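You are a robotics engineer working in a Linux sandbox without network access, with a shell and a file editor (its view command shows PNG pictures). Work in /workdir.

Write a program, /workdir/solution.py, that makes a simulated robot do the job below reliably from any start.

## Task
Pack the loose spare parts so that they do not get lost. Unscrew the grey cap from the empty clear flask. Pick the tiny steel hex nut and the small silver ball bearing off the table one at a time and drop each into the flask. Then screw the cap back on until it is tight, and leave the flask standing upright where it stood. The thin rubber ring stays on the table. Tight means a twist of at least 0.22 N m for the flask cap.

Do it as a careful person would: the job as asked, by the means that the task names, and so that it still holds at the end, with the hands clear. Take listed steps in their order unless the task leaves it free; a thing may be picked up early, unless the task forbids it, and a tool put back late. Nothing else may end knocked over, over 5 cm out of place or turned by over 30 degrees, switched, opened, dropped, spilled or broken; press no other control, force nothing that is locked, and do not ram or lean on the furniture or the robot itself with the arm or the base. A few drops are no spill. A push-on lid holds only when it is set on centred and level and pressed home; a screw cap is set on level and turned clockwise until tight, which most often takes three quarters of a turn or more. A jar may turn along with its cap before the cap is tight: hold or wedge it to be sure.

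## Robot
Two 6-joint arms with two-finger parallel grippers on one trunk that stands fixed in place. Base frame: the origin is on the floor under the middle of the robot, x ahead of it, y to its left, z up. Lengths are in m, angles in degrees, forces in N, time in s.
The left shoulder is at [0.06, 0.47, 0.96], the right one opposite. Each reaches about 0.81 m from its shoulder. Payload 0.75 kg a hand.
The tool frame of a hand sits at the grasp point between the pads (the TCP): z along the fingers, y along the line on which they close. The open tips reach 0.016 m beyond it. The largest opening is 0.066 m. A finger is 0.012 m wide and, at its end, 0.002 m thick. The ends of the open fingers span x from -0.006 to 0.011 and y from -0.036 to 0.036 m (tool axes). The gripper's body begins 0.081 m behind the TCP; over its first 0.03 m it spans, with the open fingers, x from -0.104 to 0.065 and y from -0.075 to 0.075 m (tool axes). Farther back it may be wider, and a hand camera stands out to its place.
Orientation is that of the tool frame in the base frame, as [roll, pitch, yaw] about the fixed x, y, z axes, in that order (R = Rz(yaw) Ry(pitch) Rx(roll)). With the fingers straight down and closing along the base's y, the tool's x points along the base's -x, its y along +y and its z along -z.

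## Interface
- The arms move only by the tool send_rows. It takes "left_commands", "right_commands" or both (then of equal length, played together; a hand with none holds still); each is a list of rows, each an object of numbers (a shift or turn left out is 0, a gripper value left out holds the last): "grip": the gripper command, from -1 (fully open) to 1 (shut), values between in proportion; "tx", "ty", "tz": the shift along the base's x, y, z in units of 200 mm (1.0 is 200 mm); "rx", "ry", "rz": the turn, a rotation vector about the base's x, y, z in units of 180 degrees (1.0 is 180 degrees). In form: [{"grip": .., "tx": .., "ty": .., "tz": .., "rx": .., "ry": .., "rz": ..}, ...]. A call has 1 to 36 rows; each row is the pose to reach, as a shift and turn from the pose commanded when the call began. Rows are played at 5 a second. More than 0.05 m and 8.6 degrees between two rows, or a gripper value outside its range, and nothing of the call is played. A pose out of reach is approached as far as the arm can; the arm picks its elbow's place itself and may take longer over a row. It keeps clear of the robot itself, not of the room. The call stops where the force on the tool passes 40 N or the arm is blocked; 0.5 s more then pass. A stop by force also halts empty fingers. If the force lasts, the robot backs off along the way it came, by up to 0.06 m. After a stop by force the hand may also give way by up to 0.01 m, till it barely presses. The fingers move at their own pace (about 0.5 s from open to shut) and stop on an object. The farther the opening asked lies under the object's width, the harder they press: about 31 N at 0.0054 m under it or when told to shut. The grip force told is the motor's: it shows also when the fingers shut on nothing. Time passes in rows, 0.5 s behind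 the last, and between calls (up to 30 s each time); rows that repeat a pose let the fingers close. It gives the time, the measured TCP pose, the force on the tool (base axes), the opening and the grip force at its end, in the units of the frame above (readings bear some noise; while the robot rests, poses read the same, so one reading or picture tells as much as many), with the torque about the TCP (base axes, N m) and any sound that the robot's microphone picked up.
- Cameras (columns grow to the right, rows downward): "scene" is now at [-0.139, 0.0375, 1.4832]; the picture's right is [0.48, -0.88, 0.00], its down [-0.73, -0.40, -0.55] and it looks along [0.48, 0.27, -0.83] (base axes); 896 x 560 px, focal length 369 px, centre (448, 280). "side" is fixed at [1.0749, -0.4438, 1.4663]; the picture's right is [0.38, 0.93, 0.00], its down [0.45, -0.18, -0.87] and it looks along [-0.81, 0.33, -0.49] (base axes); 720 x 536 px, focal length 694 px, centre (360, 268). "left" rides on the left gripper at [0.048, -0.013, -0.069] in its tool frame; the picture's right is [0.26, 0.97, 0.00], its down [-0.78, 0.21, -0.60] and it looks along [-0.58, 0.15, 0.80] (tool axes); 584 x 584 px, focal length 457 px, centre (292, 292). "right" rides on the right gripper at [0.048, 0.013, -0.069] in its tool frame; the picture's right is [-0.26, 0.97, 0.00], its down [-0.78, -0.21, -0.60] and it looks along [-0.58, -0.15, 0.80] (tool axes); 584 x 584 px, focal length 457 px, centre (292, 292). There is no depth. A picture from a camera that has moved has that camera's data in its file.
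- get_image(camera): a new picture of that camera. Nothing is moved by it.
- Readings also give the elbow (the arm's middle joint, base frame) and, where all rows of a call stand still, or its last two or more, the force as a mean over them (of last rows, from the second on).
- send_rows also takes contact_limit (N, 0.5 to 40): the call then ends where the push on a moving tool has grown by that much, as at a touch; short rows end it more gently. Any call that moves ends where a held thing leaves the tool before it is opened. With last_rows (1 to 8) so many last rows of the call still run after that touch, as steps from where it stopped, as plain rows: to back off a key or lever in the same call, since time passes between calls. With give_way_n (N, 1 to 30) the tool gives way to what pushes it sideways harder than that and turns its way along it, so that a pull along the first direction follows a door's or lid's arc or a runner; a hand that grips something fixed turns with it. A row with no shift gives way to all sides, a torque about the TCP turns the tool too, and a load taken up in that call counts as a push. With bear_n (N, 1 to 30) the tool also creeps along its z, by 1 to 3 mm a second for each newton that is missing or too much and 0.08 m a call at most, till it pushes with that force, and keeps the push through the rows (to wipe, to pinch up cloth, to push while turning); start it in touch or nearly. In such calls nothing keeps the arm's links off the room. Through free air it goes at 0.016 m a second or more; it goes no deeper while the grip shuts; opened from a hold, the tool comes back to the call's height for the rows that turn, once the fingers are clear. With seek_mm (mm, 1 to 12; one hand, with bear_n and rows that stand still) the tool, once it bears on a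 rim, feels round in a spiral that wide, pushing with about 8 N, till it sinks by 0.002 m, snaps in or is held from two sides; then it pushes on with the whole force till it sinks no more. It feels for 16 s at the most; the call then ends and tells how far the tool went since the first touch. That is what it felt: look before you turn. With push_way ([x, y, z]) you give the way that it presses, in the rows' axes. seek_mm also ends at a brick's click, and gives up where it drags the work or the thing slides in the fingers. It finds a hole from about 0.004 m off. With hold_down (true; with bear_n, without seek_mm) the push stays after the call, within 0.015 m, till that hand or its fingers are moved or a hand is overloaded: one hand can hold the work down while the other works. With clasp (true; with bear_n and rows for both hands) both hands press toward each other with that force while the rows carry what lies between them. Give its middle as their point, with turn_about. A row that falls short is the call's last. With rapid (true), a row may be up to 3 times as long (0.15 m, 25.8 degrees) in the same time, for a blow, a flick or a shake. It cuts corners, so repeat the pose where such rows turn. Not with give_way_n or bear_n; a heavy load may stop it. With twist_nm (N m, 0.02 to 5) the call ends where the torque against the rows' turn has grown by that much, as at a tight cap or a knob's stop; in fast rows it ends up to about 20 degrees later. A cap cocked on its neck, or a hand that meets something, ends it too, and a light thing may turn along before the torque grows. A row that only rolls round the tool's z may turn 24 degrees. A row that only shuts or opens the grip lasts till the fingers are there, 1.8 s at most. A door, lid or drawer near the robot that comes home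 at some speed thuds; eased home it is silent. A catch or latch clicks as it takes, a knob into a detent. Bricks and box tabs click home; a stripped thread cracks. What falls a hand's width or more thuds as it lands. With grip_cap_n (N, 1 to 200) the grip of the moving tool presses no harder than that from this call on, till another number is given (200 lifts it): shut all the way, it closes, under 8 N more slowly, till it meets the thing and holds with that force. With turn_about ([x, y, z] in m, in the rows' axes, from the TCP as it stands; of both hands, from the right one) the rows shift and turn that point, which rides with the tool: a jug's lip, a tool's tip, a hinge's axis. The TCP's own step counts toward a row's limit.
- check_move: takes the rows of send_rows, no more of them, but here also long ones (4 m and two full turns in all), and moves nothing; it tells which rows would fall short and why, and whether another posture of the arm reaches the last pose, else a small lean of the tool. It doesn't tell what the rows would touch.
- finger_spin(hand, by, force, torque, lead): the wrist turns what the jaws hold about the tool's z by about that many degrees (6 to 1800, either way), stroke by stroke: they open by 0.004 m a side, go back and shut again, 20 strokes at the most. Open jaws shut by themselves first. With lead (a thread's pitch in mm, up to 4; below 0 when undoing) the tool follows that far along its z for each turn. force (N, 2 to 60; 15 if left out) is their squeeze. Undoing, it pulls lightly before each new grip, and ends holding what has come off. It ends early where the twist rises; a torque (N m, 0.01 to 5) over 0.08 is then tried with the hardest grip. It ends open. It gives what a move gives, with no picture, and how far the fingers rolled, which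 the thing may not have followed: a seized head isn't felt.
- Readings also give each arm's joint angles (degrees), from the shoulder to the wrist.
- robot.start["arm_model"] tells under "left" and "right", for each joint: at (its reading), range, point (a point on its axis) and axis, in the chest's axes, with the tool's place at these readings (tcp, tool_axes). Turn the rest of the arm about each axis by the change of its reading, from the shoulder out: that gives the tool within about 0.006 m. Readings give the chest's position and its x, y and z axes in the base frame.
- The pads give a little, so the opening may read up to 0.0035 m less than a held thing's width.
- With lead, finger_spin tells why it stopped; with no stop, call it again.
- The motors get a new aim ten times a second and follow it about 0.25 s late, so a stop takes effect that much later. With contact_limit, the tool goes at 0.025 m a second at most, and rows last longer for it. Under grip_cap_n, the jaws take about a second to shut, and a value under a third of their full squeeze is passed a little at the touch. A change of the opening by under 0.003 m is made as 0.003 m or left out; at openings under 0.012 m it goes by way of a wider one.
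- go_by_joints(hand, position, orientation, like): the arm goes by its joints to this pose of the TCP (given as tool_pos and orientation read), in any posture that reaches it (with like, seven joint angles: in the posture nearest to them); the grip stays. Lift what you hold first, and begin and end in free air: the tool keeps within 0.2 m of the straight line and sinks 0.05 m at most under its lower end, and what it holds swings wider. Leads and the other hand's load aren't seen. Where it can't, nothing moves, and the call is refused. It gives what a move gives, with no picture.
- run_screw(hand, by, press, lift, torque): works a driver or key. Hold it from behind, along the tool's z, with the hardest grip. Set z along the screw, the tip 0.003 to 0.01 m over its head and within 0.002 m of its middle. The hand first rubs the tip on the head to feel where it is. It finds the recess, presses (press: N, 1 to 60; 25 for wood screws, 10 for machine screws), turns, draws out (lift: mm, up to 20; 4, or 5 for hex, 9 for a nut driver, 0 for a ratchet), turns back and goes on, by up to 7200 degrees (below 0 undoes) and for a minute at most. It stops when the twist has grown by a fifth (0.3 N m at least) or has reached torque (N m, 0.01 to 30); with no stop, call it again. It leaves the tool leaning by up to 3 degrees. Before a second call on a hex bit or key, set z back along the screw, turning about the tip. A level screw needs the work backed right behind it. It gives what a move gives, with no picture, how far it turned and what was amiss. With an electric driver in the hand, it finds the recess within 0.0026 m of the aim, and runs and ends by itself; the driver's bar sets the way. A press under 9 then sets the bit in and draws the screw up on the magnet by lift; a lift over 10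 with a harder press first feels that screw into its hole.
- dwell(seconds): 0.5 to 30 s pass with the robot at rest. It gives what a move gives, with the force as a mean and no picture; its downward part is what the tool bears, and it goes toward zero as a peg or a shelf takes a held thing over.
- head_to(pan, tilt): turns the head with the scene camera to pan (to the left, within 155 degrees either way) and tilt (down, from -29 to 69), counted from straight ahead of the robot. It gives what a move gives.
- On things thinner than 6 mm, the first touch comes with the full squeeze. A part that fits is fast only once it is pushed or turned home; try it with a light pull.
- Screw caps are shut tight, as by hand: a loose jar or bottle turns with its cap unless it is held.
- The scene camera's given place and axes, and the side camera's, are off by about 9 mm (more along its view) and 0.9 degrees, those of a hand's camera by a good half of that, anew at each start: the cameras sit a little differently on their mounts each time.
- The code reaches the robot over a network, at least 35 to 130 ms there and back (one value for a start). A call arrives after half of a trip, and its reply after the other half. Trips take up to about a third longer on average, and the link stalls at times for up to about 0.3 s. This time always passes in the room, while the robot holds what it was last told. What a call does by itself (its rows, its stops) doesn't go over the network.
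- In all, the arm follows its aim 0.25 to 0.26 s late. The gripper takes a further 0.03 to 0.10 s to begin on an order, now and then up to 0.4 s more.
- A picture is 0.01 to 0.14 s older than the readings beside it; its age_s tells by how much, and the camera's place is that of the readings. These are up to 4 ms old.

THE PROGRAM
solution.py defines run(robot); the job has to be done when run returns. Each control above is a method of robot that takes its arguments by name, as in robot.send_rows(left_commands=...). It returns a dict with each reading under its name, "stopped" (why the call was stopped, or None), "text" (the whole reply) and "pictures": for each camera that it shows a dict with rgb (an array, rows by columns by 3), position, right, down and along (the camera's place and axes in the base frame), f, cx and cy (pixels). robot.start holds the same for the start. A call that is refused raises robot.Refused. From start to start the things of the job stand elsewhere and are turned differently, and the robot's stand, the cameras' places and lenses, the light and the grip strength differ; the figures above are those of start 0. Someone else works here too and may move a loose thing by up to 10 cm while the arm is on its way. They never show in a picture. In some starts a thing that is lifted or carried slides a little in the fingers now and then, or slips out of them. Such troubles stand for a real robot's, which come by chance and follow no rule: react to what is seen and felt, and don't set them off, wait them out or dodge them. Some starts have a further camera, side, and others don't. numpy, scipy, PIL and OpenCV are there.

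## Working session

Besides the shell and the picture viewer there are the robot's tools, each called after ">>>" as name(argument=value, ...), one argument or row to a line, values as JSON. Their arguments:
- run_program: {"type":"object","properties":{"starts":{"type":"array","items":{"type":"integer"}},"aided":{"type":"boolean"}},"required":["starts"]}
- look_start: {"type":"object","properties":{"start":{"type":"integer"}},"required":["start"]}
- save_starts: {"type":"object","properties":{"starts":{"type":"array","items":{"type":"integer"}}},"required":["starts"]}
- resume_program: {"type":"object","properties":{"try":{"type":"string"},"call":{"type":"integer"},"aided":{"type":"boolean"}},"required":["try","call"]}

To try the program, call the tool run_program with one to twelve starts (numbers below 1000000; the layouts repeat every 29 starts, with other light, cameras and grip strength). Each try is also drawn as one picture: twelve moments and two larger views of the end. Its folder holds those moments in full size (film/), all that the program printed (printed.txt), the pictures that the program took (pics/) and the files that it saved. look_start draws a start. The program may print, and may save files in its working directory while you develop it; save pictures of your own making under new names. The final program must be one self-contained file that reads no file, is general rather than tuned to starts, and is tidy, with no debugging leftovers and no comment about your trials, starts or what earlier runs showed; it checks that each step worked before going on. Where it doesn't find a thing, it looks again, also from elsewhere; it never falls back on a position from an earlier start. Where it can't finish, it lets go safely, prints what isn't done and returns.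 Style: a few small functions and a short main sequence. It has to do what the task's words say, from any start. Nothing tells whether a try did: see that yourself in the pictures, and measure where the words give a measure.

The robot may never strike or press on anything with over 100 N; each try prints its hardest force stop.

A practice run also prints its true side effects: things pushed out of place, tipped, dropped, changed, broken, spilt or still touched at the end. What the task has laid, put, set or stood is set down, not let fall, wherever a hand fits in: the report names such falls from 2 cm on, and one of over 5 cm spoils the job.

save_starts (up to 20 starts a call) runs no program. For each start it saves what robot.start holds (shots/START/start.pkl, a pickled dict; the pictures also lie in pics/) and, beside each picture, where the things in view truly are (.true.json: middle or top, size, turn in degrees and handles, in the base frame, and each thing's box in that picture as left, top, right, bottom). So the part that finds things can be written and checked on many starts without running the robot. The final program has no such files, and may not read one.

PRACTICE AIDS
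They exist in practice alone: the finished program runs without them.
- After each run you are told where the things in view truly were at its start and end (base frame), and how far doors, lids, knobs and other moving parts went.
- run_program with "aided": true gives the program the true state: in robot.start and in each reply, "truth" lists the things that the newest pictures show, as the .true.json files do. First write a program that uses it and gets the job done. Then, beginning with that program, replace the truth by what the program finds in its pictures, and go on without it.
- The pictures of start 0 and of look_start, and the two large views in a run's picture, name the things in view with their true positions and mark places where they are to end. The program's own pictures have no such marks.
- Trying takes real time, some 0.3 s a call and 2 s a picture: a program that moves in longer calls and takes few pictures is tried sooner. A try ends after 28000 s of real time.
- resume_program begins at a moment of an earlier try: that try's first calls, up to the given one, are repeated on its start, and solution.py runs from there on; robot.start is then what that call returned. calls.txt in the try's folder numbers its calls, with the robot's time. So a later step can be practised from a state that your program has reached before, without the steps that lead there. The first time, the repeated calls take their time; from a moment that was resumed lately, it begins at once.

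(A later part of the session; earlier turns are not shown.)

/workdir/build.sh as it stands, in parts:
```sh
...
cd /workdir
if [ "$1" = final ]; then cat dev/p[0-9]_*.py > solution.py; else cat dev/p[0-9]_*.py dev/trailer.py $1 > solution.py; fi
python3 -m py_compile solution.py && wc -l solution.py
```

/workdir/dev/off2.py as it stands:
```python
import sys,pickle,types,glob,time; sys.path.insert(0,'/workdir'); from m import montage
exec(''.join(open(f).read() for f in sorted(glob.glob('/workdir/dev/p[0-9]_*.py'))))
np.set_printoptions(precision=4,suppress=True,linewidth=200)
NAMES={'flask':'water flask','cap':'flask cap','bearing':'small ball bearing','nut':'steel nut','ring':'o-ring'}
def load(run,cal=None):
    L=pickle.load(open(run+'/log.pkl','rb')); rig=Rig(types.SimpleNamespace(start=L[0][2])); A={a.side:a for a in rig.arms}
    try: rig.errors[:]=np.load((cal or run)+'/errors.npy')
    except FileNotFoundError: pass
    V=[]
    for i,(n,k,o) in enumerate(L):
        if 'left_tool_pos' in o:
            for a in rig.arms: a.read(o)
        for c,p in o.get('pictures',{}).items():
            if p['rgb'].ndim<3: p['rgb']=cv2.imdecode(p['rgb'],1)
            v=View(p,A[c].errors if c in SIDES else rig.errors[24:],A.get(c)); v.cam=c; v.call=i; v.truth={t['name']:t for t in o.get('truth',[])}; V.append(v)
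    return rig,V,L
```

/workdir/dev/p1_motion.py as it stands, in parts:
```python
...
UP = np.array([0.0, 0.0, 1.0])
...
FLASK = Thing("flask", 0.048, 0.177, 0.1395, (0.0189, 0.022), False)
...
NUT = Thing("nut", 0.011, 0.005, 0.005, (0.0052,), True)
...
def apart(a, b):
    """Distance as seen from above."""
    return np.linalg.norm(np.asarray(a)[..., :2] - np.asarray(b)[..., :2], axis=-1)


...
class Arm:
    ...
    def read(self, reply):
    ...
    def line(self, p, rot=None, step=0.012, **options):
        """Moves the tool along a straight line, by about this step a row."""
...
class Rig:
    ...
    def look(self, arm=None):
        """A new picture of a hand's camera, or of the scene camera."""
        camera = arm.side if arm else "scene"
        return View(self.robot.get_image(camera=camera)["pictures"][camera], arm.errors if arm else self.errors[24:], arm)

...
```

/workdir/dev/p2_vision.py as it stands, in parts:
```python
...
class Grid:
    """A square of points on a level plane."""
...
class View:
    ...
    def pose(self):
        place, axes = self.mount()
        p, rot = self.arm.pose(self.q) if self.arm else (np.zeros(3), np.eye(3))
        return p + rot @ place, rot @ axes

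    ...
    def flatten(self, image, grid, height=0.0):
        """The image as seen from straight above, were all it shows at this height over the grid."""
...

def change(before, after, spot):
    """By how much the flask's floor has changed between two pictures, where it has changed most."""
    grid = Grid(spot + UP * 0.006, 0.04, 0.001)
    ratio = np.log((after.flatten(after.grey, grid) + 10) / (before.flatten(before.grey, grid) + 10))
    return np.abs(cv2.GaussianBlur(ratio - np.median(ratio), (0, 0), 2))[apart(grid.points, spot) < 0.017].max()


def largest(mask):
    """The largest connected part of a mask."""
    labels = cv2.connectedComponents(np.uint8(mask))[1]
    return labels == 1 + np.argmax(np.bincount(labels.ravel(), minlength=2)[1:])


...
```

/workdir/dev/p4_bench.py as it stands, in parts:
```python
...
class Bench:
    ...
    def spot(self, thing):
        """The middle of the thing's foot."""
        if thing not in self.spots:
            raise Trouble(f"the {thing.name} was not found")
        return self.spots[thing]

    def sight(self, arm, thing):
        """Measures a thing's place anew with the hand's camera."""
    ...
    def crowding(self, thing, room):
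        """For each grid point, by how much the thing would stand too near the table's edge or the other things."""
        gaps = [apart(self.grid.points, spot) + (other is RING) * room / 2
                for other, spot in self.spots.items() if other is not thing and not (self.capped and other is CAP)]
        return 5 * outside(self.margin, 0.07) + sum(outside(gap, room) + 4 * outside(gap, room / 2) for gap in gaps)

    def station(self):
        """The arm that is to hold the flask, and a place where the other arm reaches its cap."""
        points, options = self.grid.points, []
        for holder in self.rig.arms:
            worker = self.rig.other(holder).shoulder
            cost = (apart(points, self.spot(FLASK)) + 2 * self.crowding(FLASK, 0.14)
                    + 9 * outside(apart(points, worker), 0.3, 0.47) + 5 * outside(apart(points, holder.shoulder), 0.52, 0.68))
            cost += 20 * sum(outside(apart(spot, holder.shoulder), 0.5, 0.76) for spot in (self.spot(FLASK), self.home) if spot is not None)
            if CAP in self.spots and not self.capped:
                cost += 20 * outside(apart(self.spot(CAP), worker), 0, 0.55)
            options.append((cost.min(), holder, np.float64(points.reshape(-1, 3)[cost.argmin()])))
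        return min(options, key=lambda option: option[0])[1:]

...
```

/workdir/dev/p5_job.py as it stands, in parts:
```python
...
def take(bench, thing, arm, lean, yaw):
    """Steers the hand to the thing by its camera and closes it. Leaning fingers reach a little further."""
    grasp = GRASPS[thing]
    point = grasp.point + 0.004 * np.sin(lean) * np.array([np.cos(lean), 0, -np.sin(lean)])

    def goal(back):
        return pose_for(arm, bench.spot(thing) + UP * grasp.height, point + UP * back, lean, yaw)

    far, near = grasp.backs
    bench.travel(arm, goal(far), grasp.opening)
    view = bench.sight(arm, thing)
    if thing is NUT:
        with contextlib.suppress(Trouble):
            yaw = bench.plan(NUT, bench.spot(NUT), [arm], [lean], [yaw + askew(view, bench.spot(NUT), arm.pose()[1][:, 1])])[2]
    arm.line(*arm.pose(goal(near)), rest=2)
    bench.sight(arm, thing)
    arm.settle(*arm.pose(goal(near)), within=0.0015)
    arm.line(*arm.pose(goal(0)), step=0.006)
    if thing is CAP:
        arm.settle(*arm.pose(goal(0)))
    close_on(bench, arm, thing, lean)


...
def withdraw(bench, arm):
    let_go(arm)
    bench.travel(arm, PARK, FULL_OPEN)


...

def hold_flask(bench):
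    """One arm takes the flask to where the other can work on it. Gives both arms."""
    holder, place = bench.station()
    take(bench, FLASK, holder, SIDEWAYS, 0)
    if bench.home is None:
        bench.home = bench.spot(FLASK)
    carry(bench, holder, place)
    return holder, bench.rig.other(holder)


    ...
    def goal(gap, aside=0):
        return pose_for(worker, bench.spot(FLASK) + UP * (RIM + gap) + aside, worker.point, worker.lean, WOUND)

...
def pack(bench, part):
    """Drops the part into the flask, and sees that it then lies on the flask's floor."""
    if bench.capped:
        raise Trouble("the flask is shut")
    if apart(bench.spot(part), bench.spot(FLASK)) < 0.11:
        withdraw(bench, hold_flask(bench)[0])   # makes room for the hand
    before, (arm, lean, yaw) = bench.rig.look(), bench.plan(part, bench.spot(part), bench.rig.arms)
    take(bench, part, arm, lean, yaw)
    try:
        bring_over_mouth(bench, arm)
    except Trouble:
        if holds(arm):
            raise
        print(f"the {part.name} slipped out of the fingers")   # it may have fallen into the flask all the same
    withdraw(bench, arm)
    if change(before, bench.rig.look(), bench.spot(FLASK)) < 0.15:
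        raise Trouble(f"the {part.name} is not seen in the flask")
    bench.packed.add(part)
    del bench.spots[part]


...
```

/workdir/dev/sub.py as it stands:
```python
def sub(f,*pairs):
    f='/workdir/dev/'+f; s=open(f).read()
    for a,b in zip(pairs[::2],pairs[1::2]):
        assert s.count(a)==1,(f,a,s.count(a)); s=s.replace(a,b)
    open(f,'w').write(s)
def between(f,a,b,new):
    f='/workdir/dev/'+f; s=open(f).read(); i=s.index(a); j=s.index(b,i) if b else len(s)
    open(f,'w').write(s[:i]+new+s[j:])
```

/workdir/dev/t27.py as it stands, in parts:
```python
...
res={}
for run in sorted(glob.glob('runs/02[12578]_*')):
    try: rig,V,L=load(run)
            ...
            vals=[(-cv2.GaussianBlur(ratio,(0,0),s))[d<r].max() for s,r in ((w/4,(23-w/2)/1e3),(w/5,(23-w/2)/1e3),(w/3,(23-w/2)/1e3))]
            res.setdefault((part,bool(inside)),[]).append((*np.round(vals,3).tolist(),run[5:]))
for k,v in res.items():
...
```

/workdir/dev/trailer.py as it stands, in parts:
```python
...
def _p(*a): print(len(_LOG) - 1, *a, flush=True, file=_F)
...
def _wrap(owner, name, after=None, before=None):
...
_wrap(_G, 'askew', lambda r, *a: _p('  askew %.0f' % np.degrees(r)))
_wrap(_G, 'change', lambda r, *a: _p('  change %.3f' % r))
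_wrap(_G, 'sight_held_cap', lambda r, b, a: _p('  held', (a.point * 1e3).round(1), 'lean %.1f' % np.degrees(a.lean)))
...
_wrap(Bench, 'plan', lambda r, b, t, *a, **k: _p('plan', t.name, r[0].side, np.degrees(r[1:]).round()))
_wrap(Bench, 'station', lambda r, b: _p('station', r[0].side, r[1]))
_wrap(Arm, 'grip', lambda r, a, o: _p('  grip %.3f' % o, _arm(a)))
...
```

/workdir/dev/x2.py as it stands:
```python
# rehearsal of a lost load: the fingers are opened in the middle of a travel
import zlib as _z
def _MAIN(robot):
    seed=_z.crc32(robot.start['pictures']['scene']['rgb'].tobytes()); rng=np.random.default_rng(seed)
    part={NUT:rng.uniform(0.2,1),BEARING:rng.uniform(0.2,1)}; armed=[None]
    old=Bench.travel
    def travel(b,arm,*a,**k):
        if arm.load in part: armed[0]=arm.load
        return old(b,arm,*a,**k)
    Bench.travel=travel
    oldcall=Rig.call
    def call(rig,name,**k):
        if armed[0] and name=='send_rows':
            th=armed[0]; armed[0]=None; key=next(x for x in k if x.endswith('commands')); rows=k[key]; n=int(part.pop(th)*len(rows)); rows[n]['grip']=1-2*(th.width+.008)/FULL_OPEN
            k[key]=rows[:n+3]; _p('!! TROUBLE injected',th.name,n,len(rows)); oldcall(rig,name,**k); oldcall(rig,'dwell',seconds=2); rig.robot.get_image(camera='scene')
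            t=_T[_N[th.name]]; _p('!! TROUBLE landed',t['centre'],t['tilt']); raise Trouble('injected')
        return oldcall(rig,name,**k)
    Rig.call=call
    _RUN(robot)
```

```bash
cd /workdir; f(){ awk -v a=$2 -v b=$3 '$1>=a && $1<=b' runs/028_start$1/log.txt | grep -v "search \(cap\|ring\)\|withdraw\|recover" | cut -c1-125; echo; }; f 2 131 157; f 2 276 290; f 9 132 154;  f 13 181 207; f 19 196 215
```

```text
132 search flask [0.3328 0.0972 0.8   ] 0.65 off [-3.2  8.2  0. ] tilt 0
132 search bearing [0.4192 0.1896 0.8   ] 0.59 off [-2.8  8.6  0. ] tilt 0
132 search nut [0.3052 0.0516 0.8   ] 0.24 off [-1.8  4.6  0. ] tilt 0
132 ==pack nut
132 station right [0.335 0.115 0.8  ]
134   pin r flask [0.3364 0.0957 0.796 ] 0.46 off [ 0.4  6.7 -4. ] tilt 0
135   line [ 0.1 -0.6 -2.8] r [0.3128 0.0466 0.8919] w 0.0659 F [ -7.3 -10.4   4.9] tw 0.05 q7 -1
136   pin r flask [0.3359 0.095  0.7961] 0.54 off [-0.1  6.  -3.9] tilt 0
137   settle [ 1.   0.5 -1. ]
138   line [ 0.8  0.5 -1.9] r [0.3368 0.0959 0.8843] w 0.0659 F [ -6.4 -13.5   5.4] tw -0.05 q7 -0
139   grip 0.051 r [0.3372 0.0964 0.8848] w 0.0511 F [ -6.2 -13.5   5.5] tw 0.10 q7 -0
140   grip 0.045 r [0.3372 0.0967 0.8847] w 0.0449 F [-5.7 -8.4  6.4] tw 0.10 q7 -0
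141   grip 0.000 r [0.3372 0.0969 0.8846] w 0.0437 F [-5.2 -8.2  5.2] tw 0.08 q7 -0
141 ==carry right 
142   line [ 0.1  0.6 -5.5] r [0.3373 0.0975 0.8951] w 0.0437 F [  5.8  13.4 -12.2] tw 0.04 q7 0
143   line [ 0.6 -1.2 -0.6] r [0.3366 0.1158 0.9   ] w 0.0437 F [ -6.9 -14.1   5.3] tw 0.07 q7 -1
144   line [-0.4  0.9  3. ] r [0.3356 0.1179 0.8846] w 0.0437 F [ -5.6 -12.3   7.8] tw -0.01 q7 -1
144   set_down -0.0
145   grip 0.066 r [0.3356 0.1181 0.8846] w 0.0659 F [-1.1 -1.5 -0.3] tw 0.01 q7 -1
146   line [1.3 0.1 1.2] r [0.3119 0.0644 0.8947] w 0.0659 F [  7.8  12.9 -10. ] tw -0.08 q7 -1
148 plan nut right [50. 30.]
150   pin r nut [0.3075 0.0508 0.7986] 0.61 off [ 0.5  3.8 -1.4] tilt 0
150   askew 30
150 !! TROUBLE no hand has room for the nut at [0.31 0.05 0.8 ]
151   line [ 0.1 -0.7 -0.9] r [0.3095 0.027  0.8269] w 0.0296 F [-5.7 -9.6  4.7] tw -0.11 q7 -115
152   pin r nut [0.307  0.0565 0.7971] 0.51 off [ 0.   9.5 -2.9] tilt 0
153   settle [1.  0.2 0. ]
154   line [3.  0.7 5.4] r [0.3104 0.0531 0.8158] w 0.0300 F [ -8.9 -15.8  10.8] tw -0.06 q7 -113
155   grip 0.014 r [0.308  0.0548 0.8158] w 0.0140 F [ -4.7 -10.7   9.3] tw -0.09 q7 -112
156   grip 0.008 r [0.3074 0.0552 0.8157] w 0.0086 F [-4.4 -9.4  8.5] tw -0.01 q7 -112
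157   grip 0.000 r [0.3069 0.0557 0.8158] w 0.0000 F [-5.1 -8.   8.2] tw 0.07 q7 -113
157 !! TROUBLE the nut is not in the right hand

276 plan nut left [0. 0.]
278   pin l nut [0.3182 0.0063 0.7987] 0.58 off [ 1.2  5.3 -1.3] tilt 0
278   askew 26
278 plan nut left [ 0. 26.]
279   line [ -0.2   1.  -12.7] l [0.3225 0.0041 0.825 ] w 0.0300 F [ 3.9 -7.   4.8] tw 0.08 q7 25
280   pin l nut [0.3179 0.0062 0.7989] 0.48 off [ 0.9  5.2 -1.1] tilt 0
282   settle [-0.9  0.5 -1.5]
283   line [-1.9 -0.6  2.2] l [0.3205 0.0023 0.8151] w 0.0296 F [ 1.5 -3.3 11.3] tw 0.14 q7 25
284   grip 0.014 l [0.3199 0.0012 0.8146] w 0.0140 F [ 0.9 -3.4 11. ] tw 0.09 q7 25
285   grip 0.008 l [0.3198 0.0012 0.8146] w 0.0094 F [-4.6  8.2  7.4] tw 0.05 q7 25
286   grip 0.000 l [0.3198 0.0011 0.8146] w 0.0094 F [-8.7 13.2  7.7] tw 0.00 q7 25
287   line [-0.5  1.7 -2.6] l [0.3196 0.003  0.847 ] w 0.0094 F [-3.1  2.6 -8.3] tw -0.03 q7 25
287 plan nut left [0. 0.]
289   pin l flask [0.3392 0.1162 0.795 ] 0.84 off [ 0.2  6.2 -5. ] tilt 0
290   line [-0.3  0.2 -2.4] l [0.3416 0.1129 1.0278] w 0.0094 F [ 5.1 -4.9  8.3] tw -0.02 q7 0

133 search flask [0.2764 0.1728 0.8   ] 0.68 off [-5.6  1.8  0. ] tilt 0
133 search bearing [0.3664 0.3012 0.8   ] 0.74 off [-3.6  2.2  0. ] tilt 0
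133 search nut [0.3256 0.1068 0.8   ] 0.11 off [-2.4  0.8  3. ] tilt 90
133 ==pack nut
133 station right [0.28  0.175 0.8  ]
135   pin r flask [0.281  0.1748 0.7985] 0.52 off [-1.   3.8 -1.5] tilt 0
136   line [-2.2 -0.7 -1.2] r [0.2613 0.123  0.8961] w 0.0660 F [ -5.4 -15.2   5.1] tw -0.06 q7 -1
137   pin r flask [0.2809 0.1745 0.7988] 0.56 off [-1.1  3.5 -1.2] tilt 0
138   settle [-0.1  0.5 -0.4]
139   line [ 0.6 -0.5 -1.3] r [0.2816 0.1744 0.8877] w 0.0660 F [ -7.4 -17.2   5.8] tw 0.01 q7 -0
140   grip 0.051 r [0.2823 0.1753 0.8879] w 0.0510 F [ -4.7 -11.9   4.5] tw -0.03 q7 0
141   grip 0.045 r [0.2832 0.175  0.8878] w 0.0450 F [ -4.2 -12.1   4. ] tw 0.10 q7 -0
142   grip 0.000 r [0.2832 0.1751 0.8877] w 0.0438 F [ -4.1 -11.6   3.3] tw 0.06 q7 -1
142 ==carry right 
143   grip 0.066 r [0.2832 0.1753 0.888 ] w 0.0658 F [-1.8 -0.3  1.9] tw 0.07 q7 -0
144   line [-0.2  0.9  1.7] r [0.2638 0.1202 0.8995] w 0.0658 F [ 5.2 17.4 -9.6] tw -0.03 q7 -0
146 plan nut right [40.  0.]
148   pin r nut [0.3291 0.1108 0.8013] 0.28 off [1.1 4.8 4.3] tilt 90
148   askew -7
148 plan nut right [40. -7.]
149   line [-0.9 -1.1  0.6] r [0.3187 0.0941 0.8353] w 0.0298 F [ -5.7 -17.6   3.5] tw 0.04 q7 23
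150   pin r nut [0.3283 0.1086 0.8024] 0.33 off [0.3 2.6 5.4] tilt 90
150   settle [-0.1  1.1 -0.5]
151   line [-0.4  0.4  3.5] r [0.3268 0.1071 0.8201] w 0.0298 F [ -9.4 -21.3   6.6] tw -0.06 q7 22
152   grip 0.014 r [0.331  0.1063 0.8199] w 0.0140 F [ -6.  -17.2   7.2] tw 0.05 q7 22
153   grip 0.008 r [0.3315 0.1062 0.8198] w 0.0080 F [ -6.3 -15.5   5.5] tw -0.03 q7 21
154   grip 0.000 r [0.333  0.1057 0.8198] w 0.0000 F [-2.3 -9.1  6.6] tw 0.09 q7 21
154 !! TROUBLE the nut is not in the right hand

182 search flask [ 0.3388 -0.0888  0.8   ] 0.58 off [1.8 0.2 0. ] tilt 0
182 search bearing [0.2452 0.018  0.8   ] 0.68 off [0.2 1.  0. ] tilt 0
182 search nut [ 0.3376 -0.1524  0.8   ] 0.39 off [0.6 1.6 0. ] tilt 0
182 ==pack nut
182 station left [ 0.32 -0.08  0.8 ]
184   pin l flask [ 0.3396 -0.0935  0.8   ] 0.43 off [ 2.6 -4.5 -0. ] tilt 0
185   line [-0.3  0.7 -0.7] l [ 0.3153 -0.0445  0.8979] w 0.0659 F [-5.4 11.6  4.8] tw 0.04 q7 3
186   pin l flask [ 0.3388 -0.0914  0.7999] 0.52 off [ 1.8 -2.4 -0.1] tilt 0
186   settle [ 0.5 -1.4 -0.6]
187   line [ 0.4 -0.1  0.5] l [ 0.3394 -0.0918  0.8904] w 0.0659 F [-6.5 13.5  5.4] tw -0.05 q7 3
188   grip 0.051 l [ 0.3394 -0.0922  0.8904] w 0.0510 F [-4.9  9.3  4.9] tw -0.04 q7 3
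189   grip 0.045 l [ 0.3395 -0.0923  0.8904] w 0.0449 F [-5.   8.7  5.7] tw -0.02 q7 3
190   grip 0.000 l [ 0.3397 -0.0925  0.8901] w 0.0440 F [-5.4  9.9  5.4] tw 0.04 q7 3
190 ==carry left 
191   line [-0.9  1.5 -5.9] l [ 0.3388 -0.0911  0.9002] w 0.0440 F [  6.2 -15.2 -13.1] tw -0.04 q7 3
192   line [ 1.6  1.6 -2.9] l [ 0.3222 -0.0797  0.9032] w 0.0440 F [  7.9 -15.8 -11. ] tw -0.04 q7 3
193   line [-0.8  0.1  3.3] l [ 0.3198 -0.0812  0.8905] w 0.0440 F [-5.9 11.   7.3] tw -0.02 q7 3
193   set_down 0.3
194   grip 0.066 l [ 0.3198 -0.0816  0.8906] w 0.0659 F [-3.4  9.7  6. ] tw -0.01 q7 3
195   line [-0.5  0.9 -1.4] l [ 0.2942 -0.027   0.8981] w 0.0659 F [  7.  -11.8 -10.1] tw -0.01 q7 3
197 plan nut right [50. 30.]
199   pin r nut [ 0.3402 -0.1528  0.7987] 0.55 off [ 3.2  1.2 -1.3] tilt 0
199   askew 18
199 !! TROUBLE no hand has room for the nut at [ 0.34 -0.15  0.8 ]
200   line [-0.3 -1.  -2.6] r [ 0.3353 -0.1766  0.8254] w 0.0300 F [-10.4  -5.9   6.4] tw 0.08 q7 -146
201   pin r nut [ 0.3424 -0.1448  0.7953] 0.43 off [ 5.4  9.2 -4.7] tilt 0
202   settle [-0.1  0.1  0.2]
203   line [ 4.8 -2.5  5.9] r [ 0.3464 -0.1513  0.8144] w 0.0305 F [-13.3 -19.3  20.9] tw 0.02 q7 -147
204   STOP stopped in row 1 (right hand): the force on the tool passed its limit at 40 N (the readings are from after the sto
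204 !! TROUBLE the right arm was stopped in row 1 (right hand): the force on the tool passed its limit at 40 N (the readings 
205   grip 0.014 r [ 0.3458 -0.1496  0.8146] w 0.0137 F [ 0.5  0.1 -2.3] tw 0.00 q7 -147
206   grip 0.008 r [ 0.3459 -0.1494  0.8148] w 0.0076 F [ 4.3  1.3 -0.2] tw -0.07 q7 -148
207   grip 0.000 r [ 0.3448 -0.1498  0.8145] w 0.0000 F [-2.4  0.6 -0.7] tw -0.01 q7 -147
207 !! TROUBLE the nut is not in the right hand

198 search flask [ 0.382  -0.1368  0.8   ] 0.61 off [-4.  -5.8  0. ] tilt 0
198 search bearing [ 0.43   -0.1392  0.8   ] 0.64 off [-1.  -5.2  0. ] tilt 180
198 ==pack bearing
198 station left [ 0.365 -0.115  0.8  ]
200   pin l flask [ 0.3935 -0.1512  0.8007] 0.41 off [  7.5 -20.2   0.7] tilt 0
201   line [ 0.3 -0.5  0.8] l [ 0.3683 -0.1042  0.9003] w 0.0657 F [-8.3 13.4  3.6] tw 0.06 q7 1
202   pin l flask [ 0.3877 -0.1423  0.7977] 0.54 off [  1.7 -11.3  -2.3] tilt 0
204   settle [-1.   0.3  2. ]
205   line [1.4 2.  0.8] l [ 0.3893 -0.1407  0.8886] w 0.0657 F [-7.6 14.1  4.5] tw 0.05 q7 1
206   grip 0.051 l [ 0.3901 -0.141   0.8885] w 0.0505 F [-7.3 14.9  5.8] tw -0.04 q7 0
207   grip 0.045 l [ 0.3899 -0.1413  0.8884] w 0.0447 F [-3.8  8.7  4.3] tw 0.03 q7 0
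208   grip 0.000 l [ 0.3885 -0.1419  0.8881] w 0.0433 F [-3.2  3.7  5. ] tw -0.02 q7 1
208 ==carry left 
209   line [ 0.9  1.8 -2.7] l [ 0.3894 -0.1401  0.9014] w 0.0433 F [  4.6  -7.5 -10.7] tw 0.06 q7 0
210   line [ 0.6 -1.6  0.1] l [ 0.3656 -0.1166  0.9042] w 0.0433 F [  9.3 -16.7  -9.4] tw -0.03 q7 1
211   line [-1.2 -0.   3.4] l [ 0.3638 -0.1151  0.8885] w 0.0433 F [-1.4  4.4  8.4] tw 0.12 q7 1
211   set_down 0.4
212   grip 0.066 l [ 0.3635 -0.1147  0.8852] w 0.0659 F [ 2.2 -1.2  4.7] tw 0.06 q7 0
213   line [-0.5 -0.6  2.2] l [ 0.3355 -0.0628  0.8965] w 0.0659 F [  6.2 -13.3  -8.5] tw -0.04 q7 1
215 !! TROUBLE no hand has room for the bearing at [ 0.43 -0.14  0.8 ]
```

```bash
cd /workdir; sed -i "s/runs\/02\[12578\]_\*/runs\/02[2578]_*/" dev/t27.py; python3 dev/t27.py
```

```text
Traceback (most recent call last):
  File "/workdir/dev/t27.py", line 10, in <module>
    c=int(l.split()[0]); a,b=[v for v in V if v.cam=='scene' and v.call<=c and L[v.call][0]=='get_image'][-2:]; spot=S[c]['spots']['flask']
                         ^^^
ValueError: not enough values to unpack (expected 2, got 1)
```

```bash
cd /workdir; python3 - <<'E'
import pickle
L=pickle.load(open('runs/028_start1/log.pkl','rb'))
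print([(i,k.get('camera'),list(o.get('pictures',{}))) for i,(n,k,o) in enumerate(L) if 'scene' in o.get('pictures',{})])
L=pickle.load(open('runs/022_start26/log.pkl','rb'))
print([(i,k.get('camera'),list(o.get('pictures',{}))) for i,(n,k,o) in enumerate(L) if 'scene' in o.get('pictures',{})])
E
grep change runs/022_start26/log.txt;  sed -i "s/runs\/02\[2578\]_\*/runs\/02[578]_*/" dev/t27.py; python3 dev/t27.py
```

```text
[(0, None, ['scene', 'right', 'left', 'side']), (6, 'scene', ['scene']), (77, 'scene', ['scene']), (92, 'scene', ['scene']), (95, 'scene', ['scene']), (101, 'scene', ['scene']), (136, 'scene', ['scene']), (156, 'scene', ['scene']), (157, 'scene', ['scene']), (172, 'scene', ['scene']), (175, 'scene', ['scene'])]
[(0, None, ['scene', 'right', 'left', 'side']), (6, 'scene', ['scene']), (95, 'scene', ['scene']), (103, 'scene', ['scene']), (118, 'scene', ['scene']), (126, 'scene', ['scene'])]
103   change 0.575
126   change 0.700
('nut', True) 34
    (0.007000000216066837, 0.008999999612569809, 0.006000000052154064, '028_start3')
    (0.007000000216066837, 0.009999999776482582, 0.004999999888241291, '028_start19')
    (0.23999999463558197, 0.28299999237060547, 0.18299999833106995, '027_start70')
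    (0.25, 0.30300000309944153, 0.18700000643730164, '028_start17')
    (0.27900001406669617, 0.3310000002384186, 0.21699999272823334, '025_start61')
('bearing', True) 35
    (0.0, 0.0, 0.0, '028_start13')
    (0.11400000005960464, 0.164000004529953, 0.0949999988079071, '028_start19')
    (0.1940000057220459, 0.20399999618530273, 0.1589999943971634, '028_start6')
    (0.20499999821186066, 0.22699999809265137, 0.1770000010728836, '025_start53')
    (0.22200000286102295, 0.23999999463558197, 0.18400000035762787, '028_start17')
('nut', False) 10
    (0.013000000268220901, 0.01600000075995922, 0.009999999776482582, '028_start6')
    (0.012000000104308128, 0.014999999664723873, 0.00800000037997961, '028_start15')
    (0.012000000104308128, 0.014000000432133675, 0.008999999612569809, '028_start4')
    (0.009999999776482582, 0.012000000104308128, 0.007000000216066837, '028_start2')
    (0.00800000037997961, 0.010999999940395355, 0.004999999888241291, '028_start13')
('bearing', False) 11
    (0.013000000268220901, 0.017000000923871994, 0.008999999612569809, '028_start15')
    (0.004000000189989805, 0.004999999888241291, 0.003000000026077032, '028_start4')
    (0.003000000026077032, 0.004000000189989805, 0.003000000026077032, '028_start6')
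    (0.003000000026077032, 0.004000000189989805, 0.0020000000949949026, '028_start7')
    (0.0010000000474974513, 0.0020000000949949026, 0.0, '028_start9')
```

```bash
cd /workdir; sed -i "s/and L\[v.call\]\[0\]=='get_image'\]/and L[v.call][0]=='get_image' and L[v.call-1][0]!='dwell']/; s/np.round(vals,3).tolist()/np.round(np.float64(vals),3).tolist()/" dev/t27.py; python3 dev/t27.py
```

```text
('nut', True) 34
    (0.24, 0.283, 0.183, '027_start70')
    (0.25, 0.303, 0.187, '028_start17')
    (0.279, 0.331, 0.217, '025_start61')
    (0.293, 0.338, 0.24, '025_start62')
    (0.293, 0.34, 0.23, '028_start6')
('bearing', True) 35
    (0.114, 0.164, 0.095, '028_start19')
    (0.194, 0.204, 0.159, '028_start6')
    (0.205, 0.227, 0.177, '025_start53')
    (0.222, 0.24, 0.184, '028_start17')
    (0.227, 0.267, 0.184, '025_start62')
('nut', False) 10
    (0.014, 0.017, 0.009, '028_start13')
    (0.012, 0.015, 0.008, '028_start15')
    (0.009, 0.012, 0.007, '028_start6')
    (0.008, 0.01, 0.005, '028_start4')
    (0.007, 0.008, 0.005, '028_start2')
('bearing', False) 11
    (0.022, 0.039, 0.008, '028_start1')
    (0.016, 0.014, 0.018, '028_start19')
    (0.011, 0.015, 0.007, '028_start15')
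    (0.005, 0.006, 0.005, '028_start2')
    (0.002, 0.004, 0.001, '028_start4')
```

```bash
cd /workdir; python3 - <<'E'
exec(open('dev/sub.py').read())
between('p2_vision.py','def change(','def largest(','''def darkening(before, after, spot, part):
    """By how much a patch of the part's size has darkened on the flask's floor between two pictures."""
    grid = Grid(spot + UP * 0.006, 0.05, 0.001)
    ratio = np.log((before.flatten(before.grey, grid) + 10) / (after.flatten(after.grey, grid) + 10))
    ratio = cv2.GaussianBlur(ratio - np.median(ratio), (0, 0), part.width / 5 / grid.step)
    return ratio[apart(grid.points, spot) < 0.023 - part.width / 2].max()


''')
sub('p5_job.py','change(before, bench.rig.look(), bench.spot(FLASK)) < 0.15','darkening(before, bench.rig.look(), bench.spot(FLASK), part) < 0.085',
'''def hold_flask(bench):
    """One arm takes the flask to where the other can work on it. Gives both arms."""
    holder, place = bench.station()''','''def hold_flask(bench, roomy=False):
    """One arm takes the flask to where the other can work on it. Gives both arms."""
    holder, place = bench.station(roomy)''',
'withdraw(bench, hold_flask(bench)[0])   # makes room for the hand','withdraw(bench, hold_flask(bench, roomy=True)[0])',
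'''    arm.line(*arm.pose(goal(near)), rest=2)
    bench.sight(arm, thing)
''','''    arm.line(*arm.pose(goal(near)), rest=2)
    if thing is not NUT or lean < 0.8:   # seen from that low, the nut's distance does not show
        bench.sight(arm, thing)
''')
sub('p4_bench.py','''    def station(self):
        """The arm that is to hold the flask, and a place where the other arm reaches its cap."""''','''    def station(self, roomy=False):
        """The arm that is to hold the flask, and a place where the other arm reaches its cap (roomy: room comes first)."""''',
'+ 2 * self.crowding(FLASK, 0.14)','+ (30 if roomy else 2) * self.crowding(FLASK, 0.14)')
sub('trailer.py',"_wrap(_G, 'change', lambda r, *a: _p('  change %.3f' % r))","_wrap(_G, 'darkening', lambda r, *a: _p('  change %.3f' % r))","lambda r, b: _p('station'","lambda r, b, *a: _p('station'")
E
./build.sh dev/x2.py
```

```text
1064 solution.py
```

>>> run_program(
  starts=[1,2,9,13,19,8,10,11,12,14,16,18],
  aided=true,
)

```text
start 1: the program ran to its end; ended at 849 s after 492 calls; force stops 0; side effects: none; picture: runs/029_start1/film.png
truly, at the start (base frame, m): water flask middle [0.361, -0.082, 0.887], turned -31.0 degrees; small ball bearing middle [0.439, 0.104, 0.804], turned -131.0 degrees; steel nut middle [0.474, -0.184, 0.802], turned -97.0 degrees; flask cap middle [0.361, -0.082, 0.959], turned -31.0 degrees; o-ring middle [0.525, -0.3, 0.801], turned -90.0 degrees
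truly, at the end (base frame, m): water flask middle [0.358, -0.076, 0.887], turned -30.0 degrees; small ball bearing middle [0.456, -0.048, 0.814], turned -172.0 degrees; steel nut middle [0.36, -0.08, 0.806], turned -67.0 degrees; flask cap middle [0.358, -0.076, 0.96], turned 26.0 degrees
the nut slipped out of the fingers
the nut is not seen in the flask; looking again
the bearing is not where it was; looking again
the bearing slipped out of the fingers
the bearing is not seen in the flask; looking again
the bearing was not found; looking again
the bearing was not found; looking again
the bearing was not found; looking again
the bearing was not found; looking again
Not done: pack the bearing

start 2: the program ran to its end; ended at 542 s after 282 calls; force stops 0; side effects: none; picture: runs/029_start2/film.png
truly, at the start (base frame, m): water flask middle [0.486, 0.02, 0.887], turned -140.0 degrees; small ball bearing middle [0.422, 0.181, 0.804], turned -90.0 degrees; steel nut middle [0.616, -0.118, 0.802], turned 68.0 degrees; flask cap middle [0.486, 0.02, 0.959], turned -140.0 degrees
truly, at the end (base frame, m): water flask middle [0.483, 0.021, 0.887], turned -138.0 degrees; small ball bearing middle [0.484, 0.027, 0.808], turned 58.0 degrees; steel nut middle [0.491, 0.009, 0.806], turned 23.0 degrees
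the nut slipped out of the fingers
the bearing is not where it was; looking again
the bearing slipped out of the fingers
the bearing is not seen in the flask; looking again
The job is done.

start 9: the program ran to its end; ended at 541 s after 295 calls; force stops 0; side effects: none; picture: runs/029_start9/film.png
truly, at the start (base frame, m): water flask middle [0.287, 0.209, 0.887], turned 4.0 degrees; small ball bearing middle [0.37, 0.299, 0.804], turned -10.0 degrees; steel nut middle [0.458, -0.042, 0.802], turned -35.0 degrees; flask cap middle [0.287, 0.209, 0.959], turned 4.0 degrees
truly, at the end (base frame, m): water flask middle [0.285, 0.208, 0.887], turned 6.0 degrees; small ball bearing middle [0.291, 0.206, 0.812], turned 75.0 degrees; steel nut middle [0.294, 0.206, 0.806], turned -7.0 degrees; flask cap middle [0.285, 0.208, 0.96], turned 61.0 degrees
truly, parts that move: second fan switch turns from -9 (shut) to 9 (open) degrees: -9 at the start, -9 to -9 on the way, -9 at the end; second belt advance button slides from 0 (shut) to 5 (open) mm: -0 at the start, -0 to -0 on the way, -0 at the end
the nut slipped out of the fingers
the nut is not seen in the flask; looking again
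the bearing slipped out of the fingers
the bearing is not seen in the flask; looking again
The job is done.

start 13: the program ran to its end; ended at 941 s after 507 calls; force stops 0; side effects: none; picture: runs/029_start13/film.png
truly, at the start (base frame, m): water flask middle [0.265, -0.089, 0.887], turned -106.0 degrees; small ball bearing middle [0.245, 0.017, 0.804], turned -169.0 degrees; steel nut middle [0.294, -0.206, 0.802], turned -83.0 degrees; flask cap middle [0.265, -0.089, 0.959], turned -106.0 degrees; o-ring middle [0.466, -0.3, 0.801], turned -90.0 degrees
truly, at the end (base frame, m): water flask middle [0.266, -0.087, 0.887], turned -105.0 degrees; small ball bearing middle [0.304, 0.009, 0.804], turned -171.0 degrees; steel nut middle [0.268, -0.086, 0.806], turned 108.0 degrees; flask cap middle [0.266, -0.087, 0.96], turned -46.0 degrees; o-ring middle [0.466, -0.3, 0.801], turned -90.0 degrees
the nut slipped out of the fingers
the nut is not seen in the flask; looking again
no hand has room for the bearing at [ 0.29 -0.27  0.99]; looking again
injected; looking again
no hand has room for the bearing at [ 0.28 -0.27  0.99]; looking again
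the bearing is not where it was; looking again
no hand has room for the bearing at [ 0.28 -0.27  0.99]; looking again
no hand has room for the bearing at [ 0.28 -0.27  0.99]; looking again
Not done: pack the bearing

start 19: the program ran to its end; ended at 440 s after 234 calls; force stops 0; side effects: none; picture: runs/029_start19/film.png
truly, at the start (base frame, m): water flask middle [0.45, 0.058, 0.887], turned -100.0 degrees; small ball bearing middle [0.365, 0.184, 0.804], turned 26.0 degrees; steel nut middle [0.615, -0.08, 0.802], turned 154.0 degrees; flask cap middle [0.45, 0.058, 0.959], turned -100.0 degrees
truly, at the end (base frame, m): water flask middle [0.448, 0.06, 0.887], turned -100.0 degrees; small ball bearing middle [0.446, 0.065, 0.811], turned 43.0 degrees; steel nut middle [0.455, 0.053, 0.807], turned -98.0 degrees
the nut slipped out of the fingers
the bearing slipped out of the fingers
the bearing is not seen in the flask; looking again
The job is done.

start 8: the program ran to its end; ended at 627 s after 334 calls; force stops 0; side effects: none; picture: runs/029_start8/film.png
truly, at the start (base frame, m): water flask middle [0.352, 0.183, 0.887], turned 172.0 degrees; small ball bearing middle [0.472, 0.201, 0.804], turned 32.0 degrees; steel nut middle [0.497, -0.048, 0.802], turned -154.0 degrees; flask cap middle [0.352, 0.183, 0.959], turned 172.0 degrees
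truly, at the end (base frame, m): water flask middle [0.352, 0.18, 0.887], turned 178.0 degrees; small ball bearing middle [0.352, 0.186, 0.811], turned -47.0 degrees; steel nut middle [0.343, 0.181, 0.806], turned -32.0 degrees; flask cap middle [0.352, 0.18, 0.96], turned -120.0 degrees
the nut slipped out of the fingers
the nut is not seen in the flask; looking again
the bearing slipped out of the fingers
the bearing is not seen in the flask; looking again
The job is done.

start 10: the program ran to its end; ended at 1456 s after 789 calls; force stops 0; side effects: none; picture: runs/029_start10/film.png
truly, at the start (base frame, m): water flask middle [0.31, -0.063, 0.887], turned -122.0 degrees; small ball bearing middle [0.349, 0.003, 0.804], turned 69.0 degrees; steel nut middle [0.401, -0.087, 0.802], turned 178.0 degrees; flask cap middle [0.31, -0.063, 0.959], turned -122.0 degrees
truly, at the end (base frame, m): water flask middle [0.307, -0.057, 0.887], turned -119.0 degrees; small ball bearing middle [0.4, -0.09, 0.804], turned 126.0 degrees
the left arm does not reach [ 0.5  -0.19  0.89]; looking again
the left arm does not reach [ 0.5  -0.19  0.89]; looking again
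the left arm does not reach [ 0.5  -0.19  0.89]; looking again
the left arm does not reach [ 0.5  -0.19  0.89]; looking again
the left arm does not reach [ 0.5  -0.19  0.89]; looking again
the nut slipped out of the fingers
the nut is not seen in the flask; looking again
the bearing slipped out of the fingers
the bearing is not seen in the flask; looking again
the left arm does not reach [ 0.5  -0.19  0.89]; looking again
the left arm does not reach [ 0.5  -0.19  0.89]; looking again
the left arm does not reach [ 0.5  -0.19  0.89]; looking again
the left arm does not reach [ 0.5  -0.19  0.89]; looking again
the left arm does not reach [ 0.5  -0.19  0.89]; looking again
Not done: pack the nut, pack the bearing

start 11: the program ran to its end; ended at 544 s after 300 calls; force stops 0; side effects: none; picture: runs/029_start11/film.png
truly, at the start (base frame, m): water flask middle [0.525, -0.066, 0.887], turned 142.0 degrees; small ball bearing middle [0.554, 0.082, 0.804], turned 49.0 degrees; steel nut middle [0.572, -0.169, 0.802], turned 156.0 degrees; flask cap middle [0.525, -0.066, 0.959], turned 142.0 degrees
truly, at the end (base frame, m): water flask middle [0.526, -0.064, 0.887], turned 139.0 degrees; small ball bearing middle [0.522, -0.067, 0.811], turned -93.0 degrees; steel nut middle [0.54, -0.065, 0.806], turned 127.0 degrees
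the nut slipped out of the fingers
the nut is not seen in the flask; looking again
the bearing slipped out of the fingers
the bearing is not seen in the flask; looking again
The job is done.

start 12: the program ran to its end; ended at 591 s after 310 calls; force stops 0; side effects: none; picture: runs/029_start12/film.png
truly, at the start (base frame, m): water flask middle [0.359, 0.021, 0.887], turned -39.0 degrees; small ball bearing middle [0.362, 0.115, 0.804], turned -179.0 degrees; steel nut middle [0.53, -0.064, 0.802], turned -168.0 degrees; flask cap middle [0.359, 0.021, 0.959], turned -39.0 degrees; o-ring middle [0.53, -0.149, 0.801], turned -90.0 degrees
truly, at the end (base frame, m): water flask middle [0.36, 0.022, 0.887], turned -39.0 degrees; small ball bearing middle [0.355, 0.02, 0.812], turned 55.0 degrees; steel nut middle [0.352, 0.017, 0.806], turned 95.0 degrees
the nut slipped out of the fingers
the nut is not seen in the flask; looking again
the bearing slipped out of the fingers
the bearing is not seen in the flask; looking again
The job is done.

start 14: the program ran to its end; ended at 490 s after 254 calls; force stops 0; side effects: none; picture: runs/029_start14/film.png
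truly, at the start (base frame, m): water flask middle [0.411, 0.133, 0.887], turned -49.0 degrees; small ball bearing middle [0.463, 0.239, 0.804], turned 30.0 degrees; steel nut middle [0.501, -0.045, 0.802], turned -42.0 degrees; flask cap middle [0.411, 0.133, 0.959], turned -49.0 degrees
truly, at the end (base frame, m): water flask middle [0.411, 0.132, 0.887], turned -43.0 degrees; small ball bearing middle [0.407, 0.128, 0.812], turned 67.0 degrees; steel nut middle [0.415, 0.133, 0.806], turned -115.0 degrees; flask cap middle [0.411, 0.132, 0.96], turned 4.0 degrees
the nut slipped out of the fingers
the nut is not seen in the flask; looking again
the bearing slipped out of the fingers
The job is done.

start 16: the program ran to its end; ended at 615 s after 329 calls; force stops 0; side effects: none; picture: runs/029_start16/film.png
truly, at the start (base frame, m): water flask middle [0.337, -0.004, 0.887], turned 73.0 degrees; small ball bearing middle [0.293, 0.073, 0.804], turned 23.0 degrees; steel nut middle [0.432, -0.116, 0.802], turned 178.0 degrees; flask cap middle [0.337, -0.004, 0.959], turned 73.0 degrees
truly, at the end (base frame, m): water flask middle [0.336, -0.001, 0.887], turned 72.0 degrees; small ball bearing middle [0.345, 0.002, 0.818], turned -50.0 degrees; steel nut middle [0.324, -0.006, 0.806], turned -7.0 degrees
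the nut slipped out of the fingers
the nut is not seen in the flask; looking again
the bearing slipped out of the fingers
the bearing is not seen in the flask; looking again
The job is done.

start 18: the program ran to its end; ended at 1419 s after 758 calls; force stops 0; side effects: none; picture: runs/029_start18/film.png
truly, at the start (base frame, m): water flask middle [0.301, 0.095, 0.887], turned 97.0 degrees; small ball bearing middle [0.371, 0.252, 0.804], turned -81.0 degrees; steel nut middle [0.555, -0.065, 0.802], turned -135.0 degrees; flask cap middle [0.301, 0.095, 0.959], turned 97.0 degrees
truly, at the end (base frame, m): water flask middle [0.298, 0.09, 0.887], turned 105.0 degrees; small ball bearing middle [0.365, 0.147, 0.804], turned -103.0 degrees; steel nut middle [0.422, 0.062, 0.802], turned 113.0 degrees; flask cap middle [0.298, 0.09, 0.96], turned 139.0 degrees
the nut slipped out of the fingers
the nut is not seen in the flask; looking again
the right arm does not reach [0.5  0.18 0.89]; looking again
the right arm does not reach [0.5  0.18 0.89]; looking again
the right arm does not reach [0.5  0.18 0.89]; looking again
the right arm does not reach [0.5  0.18 0.89]; looking again
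the right arm does not reach [0.5  0.18 0.89]; looking again
the bearing is not where it was; looking again
the bearing slipped out of the fingers
the bearing is not seen in the flask; looking again
the right arm does not reach [0.34 0.28 0.89]; looking again
the right arm does not reach [0.34 0.28 0.89]; looking again
the right arm does not reach [0.34 0.28 0.89]; looking again
the right arm does not reach [0.34 0.28 0.89]; looking again
Not done: pack the nut, pack the bearing
```

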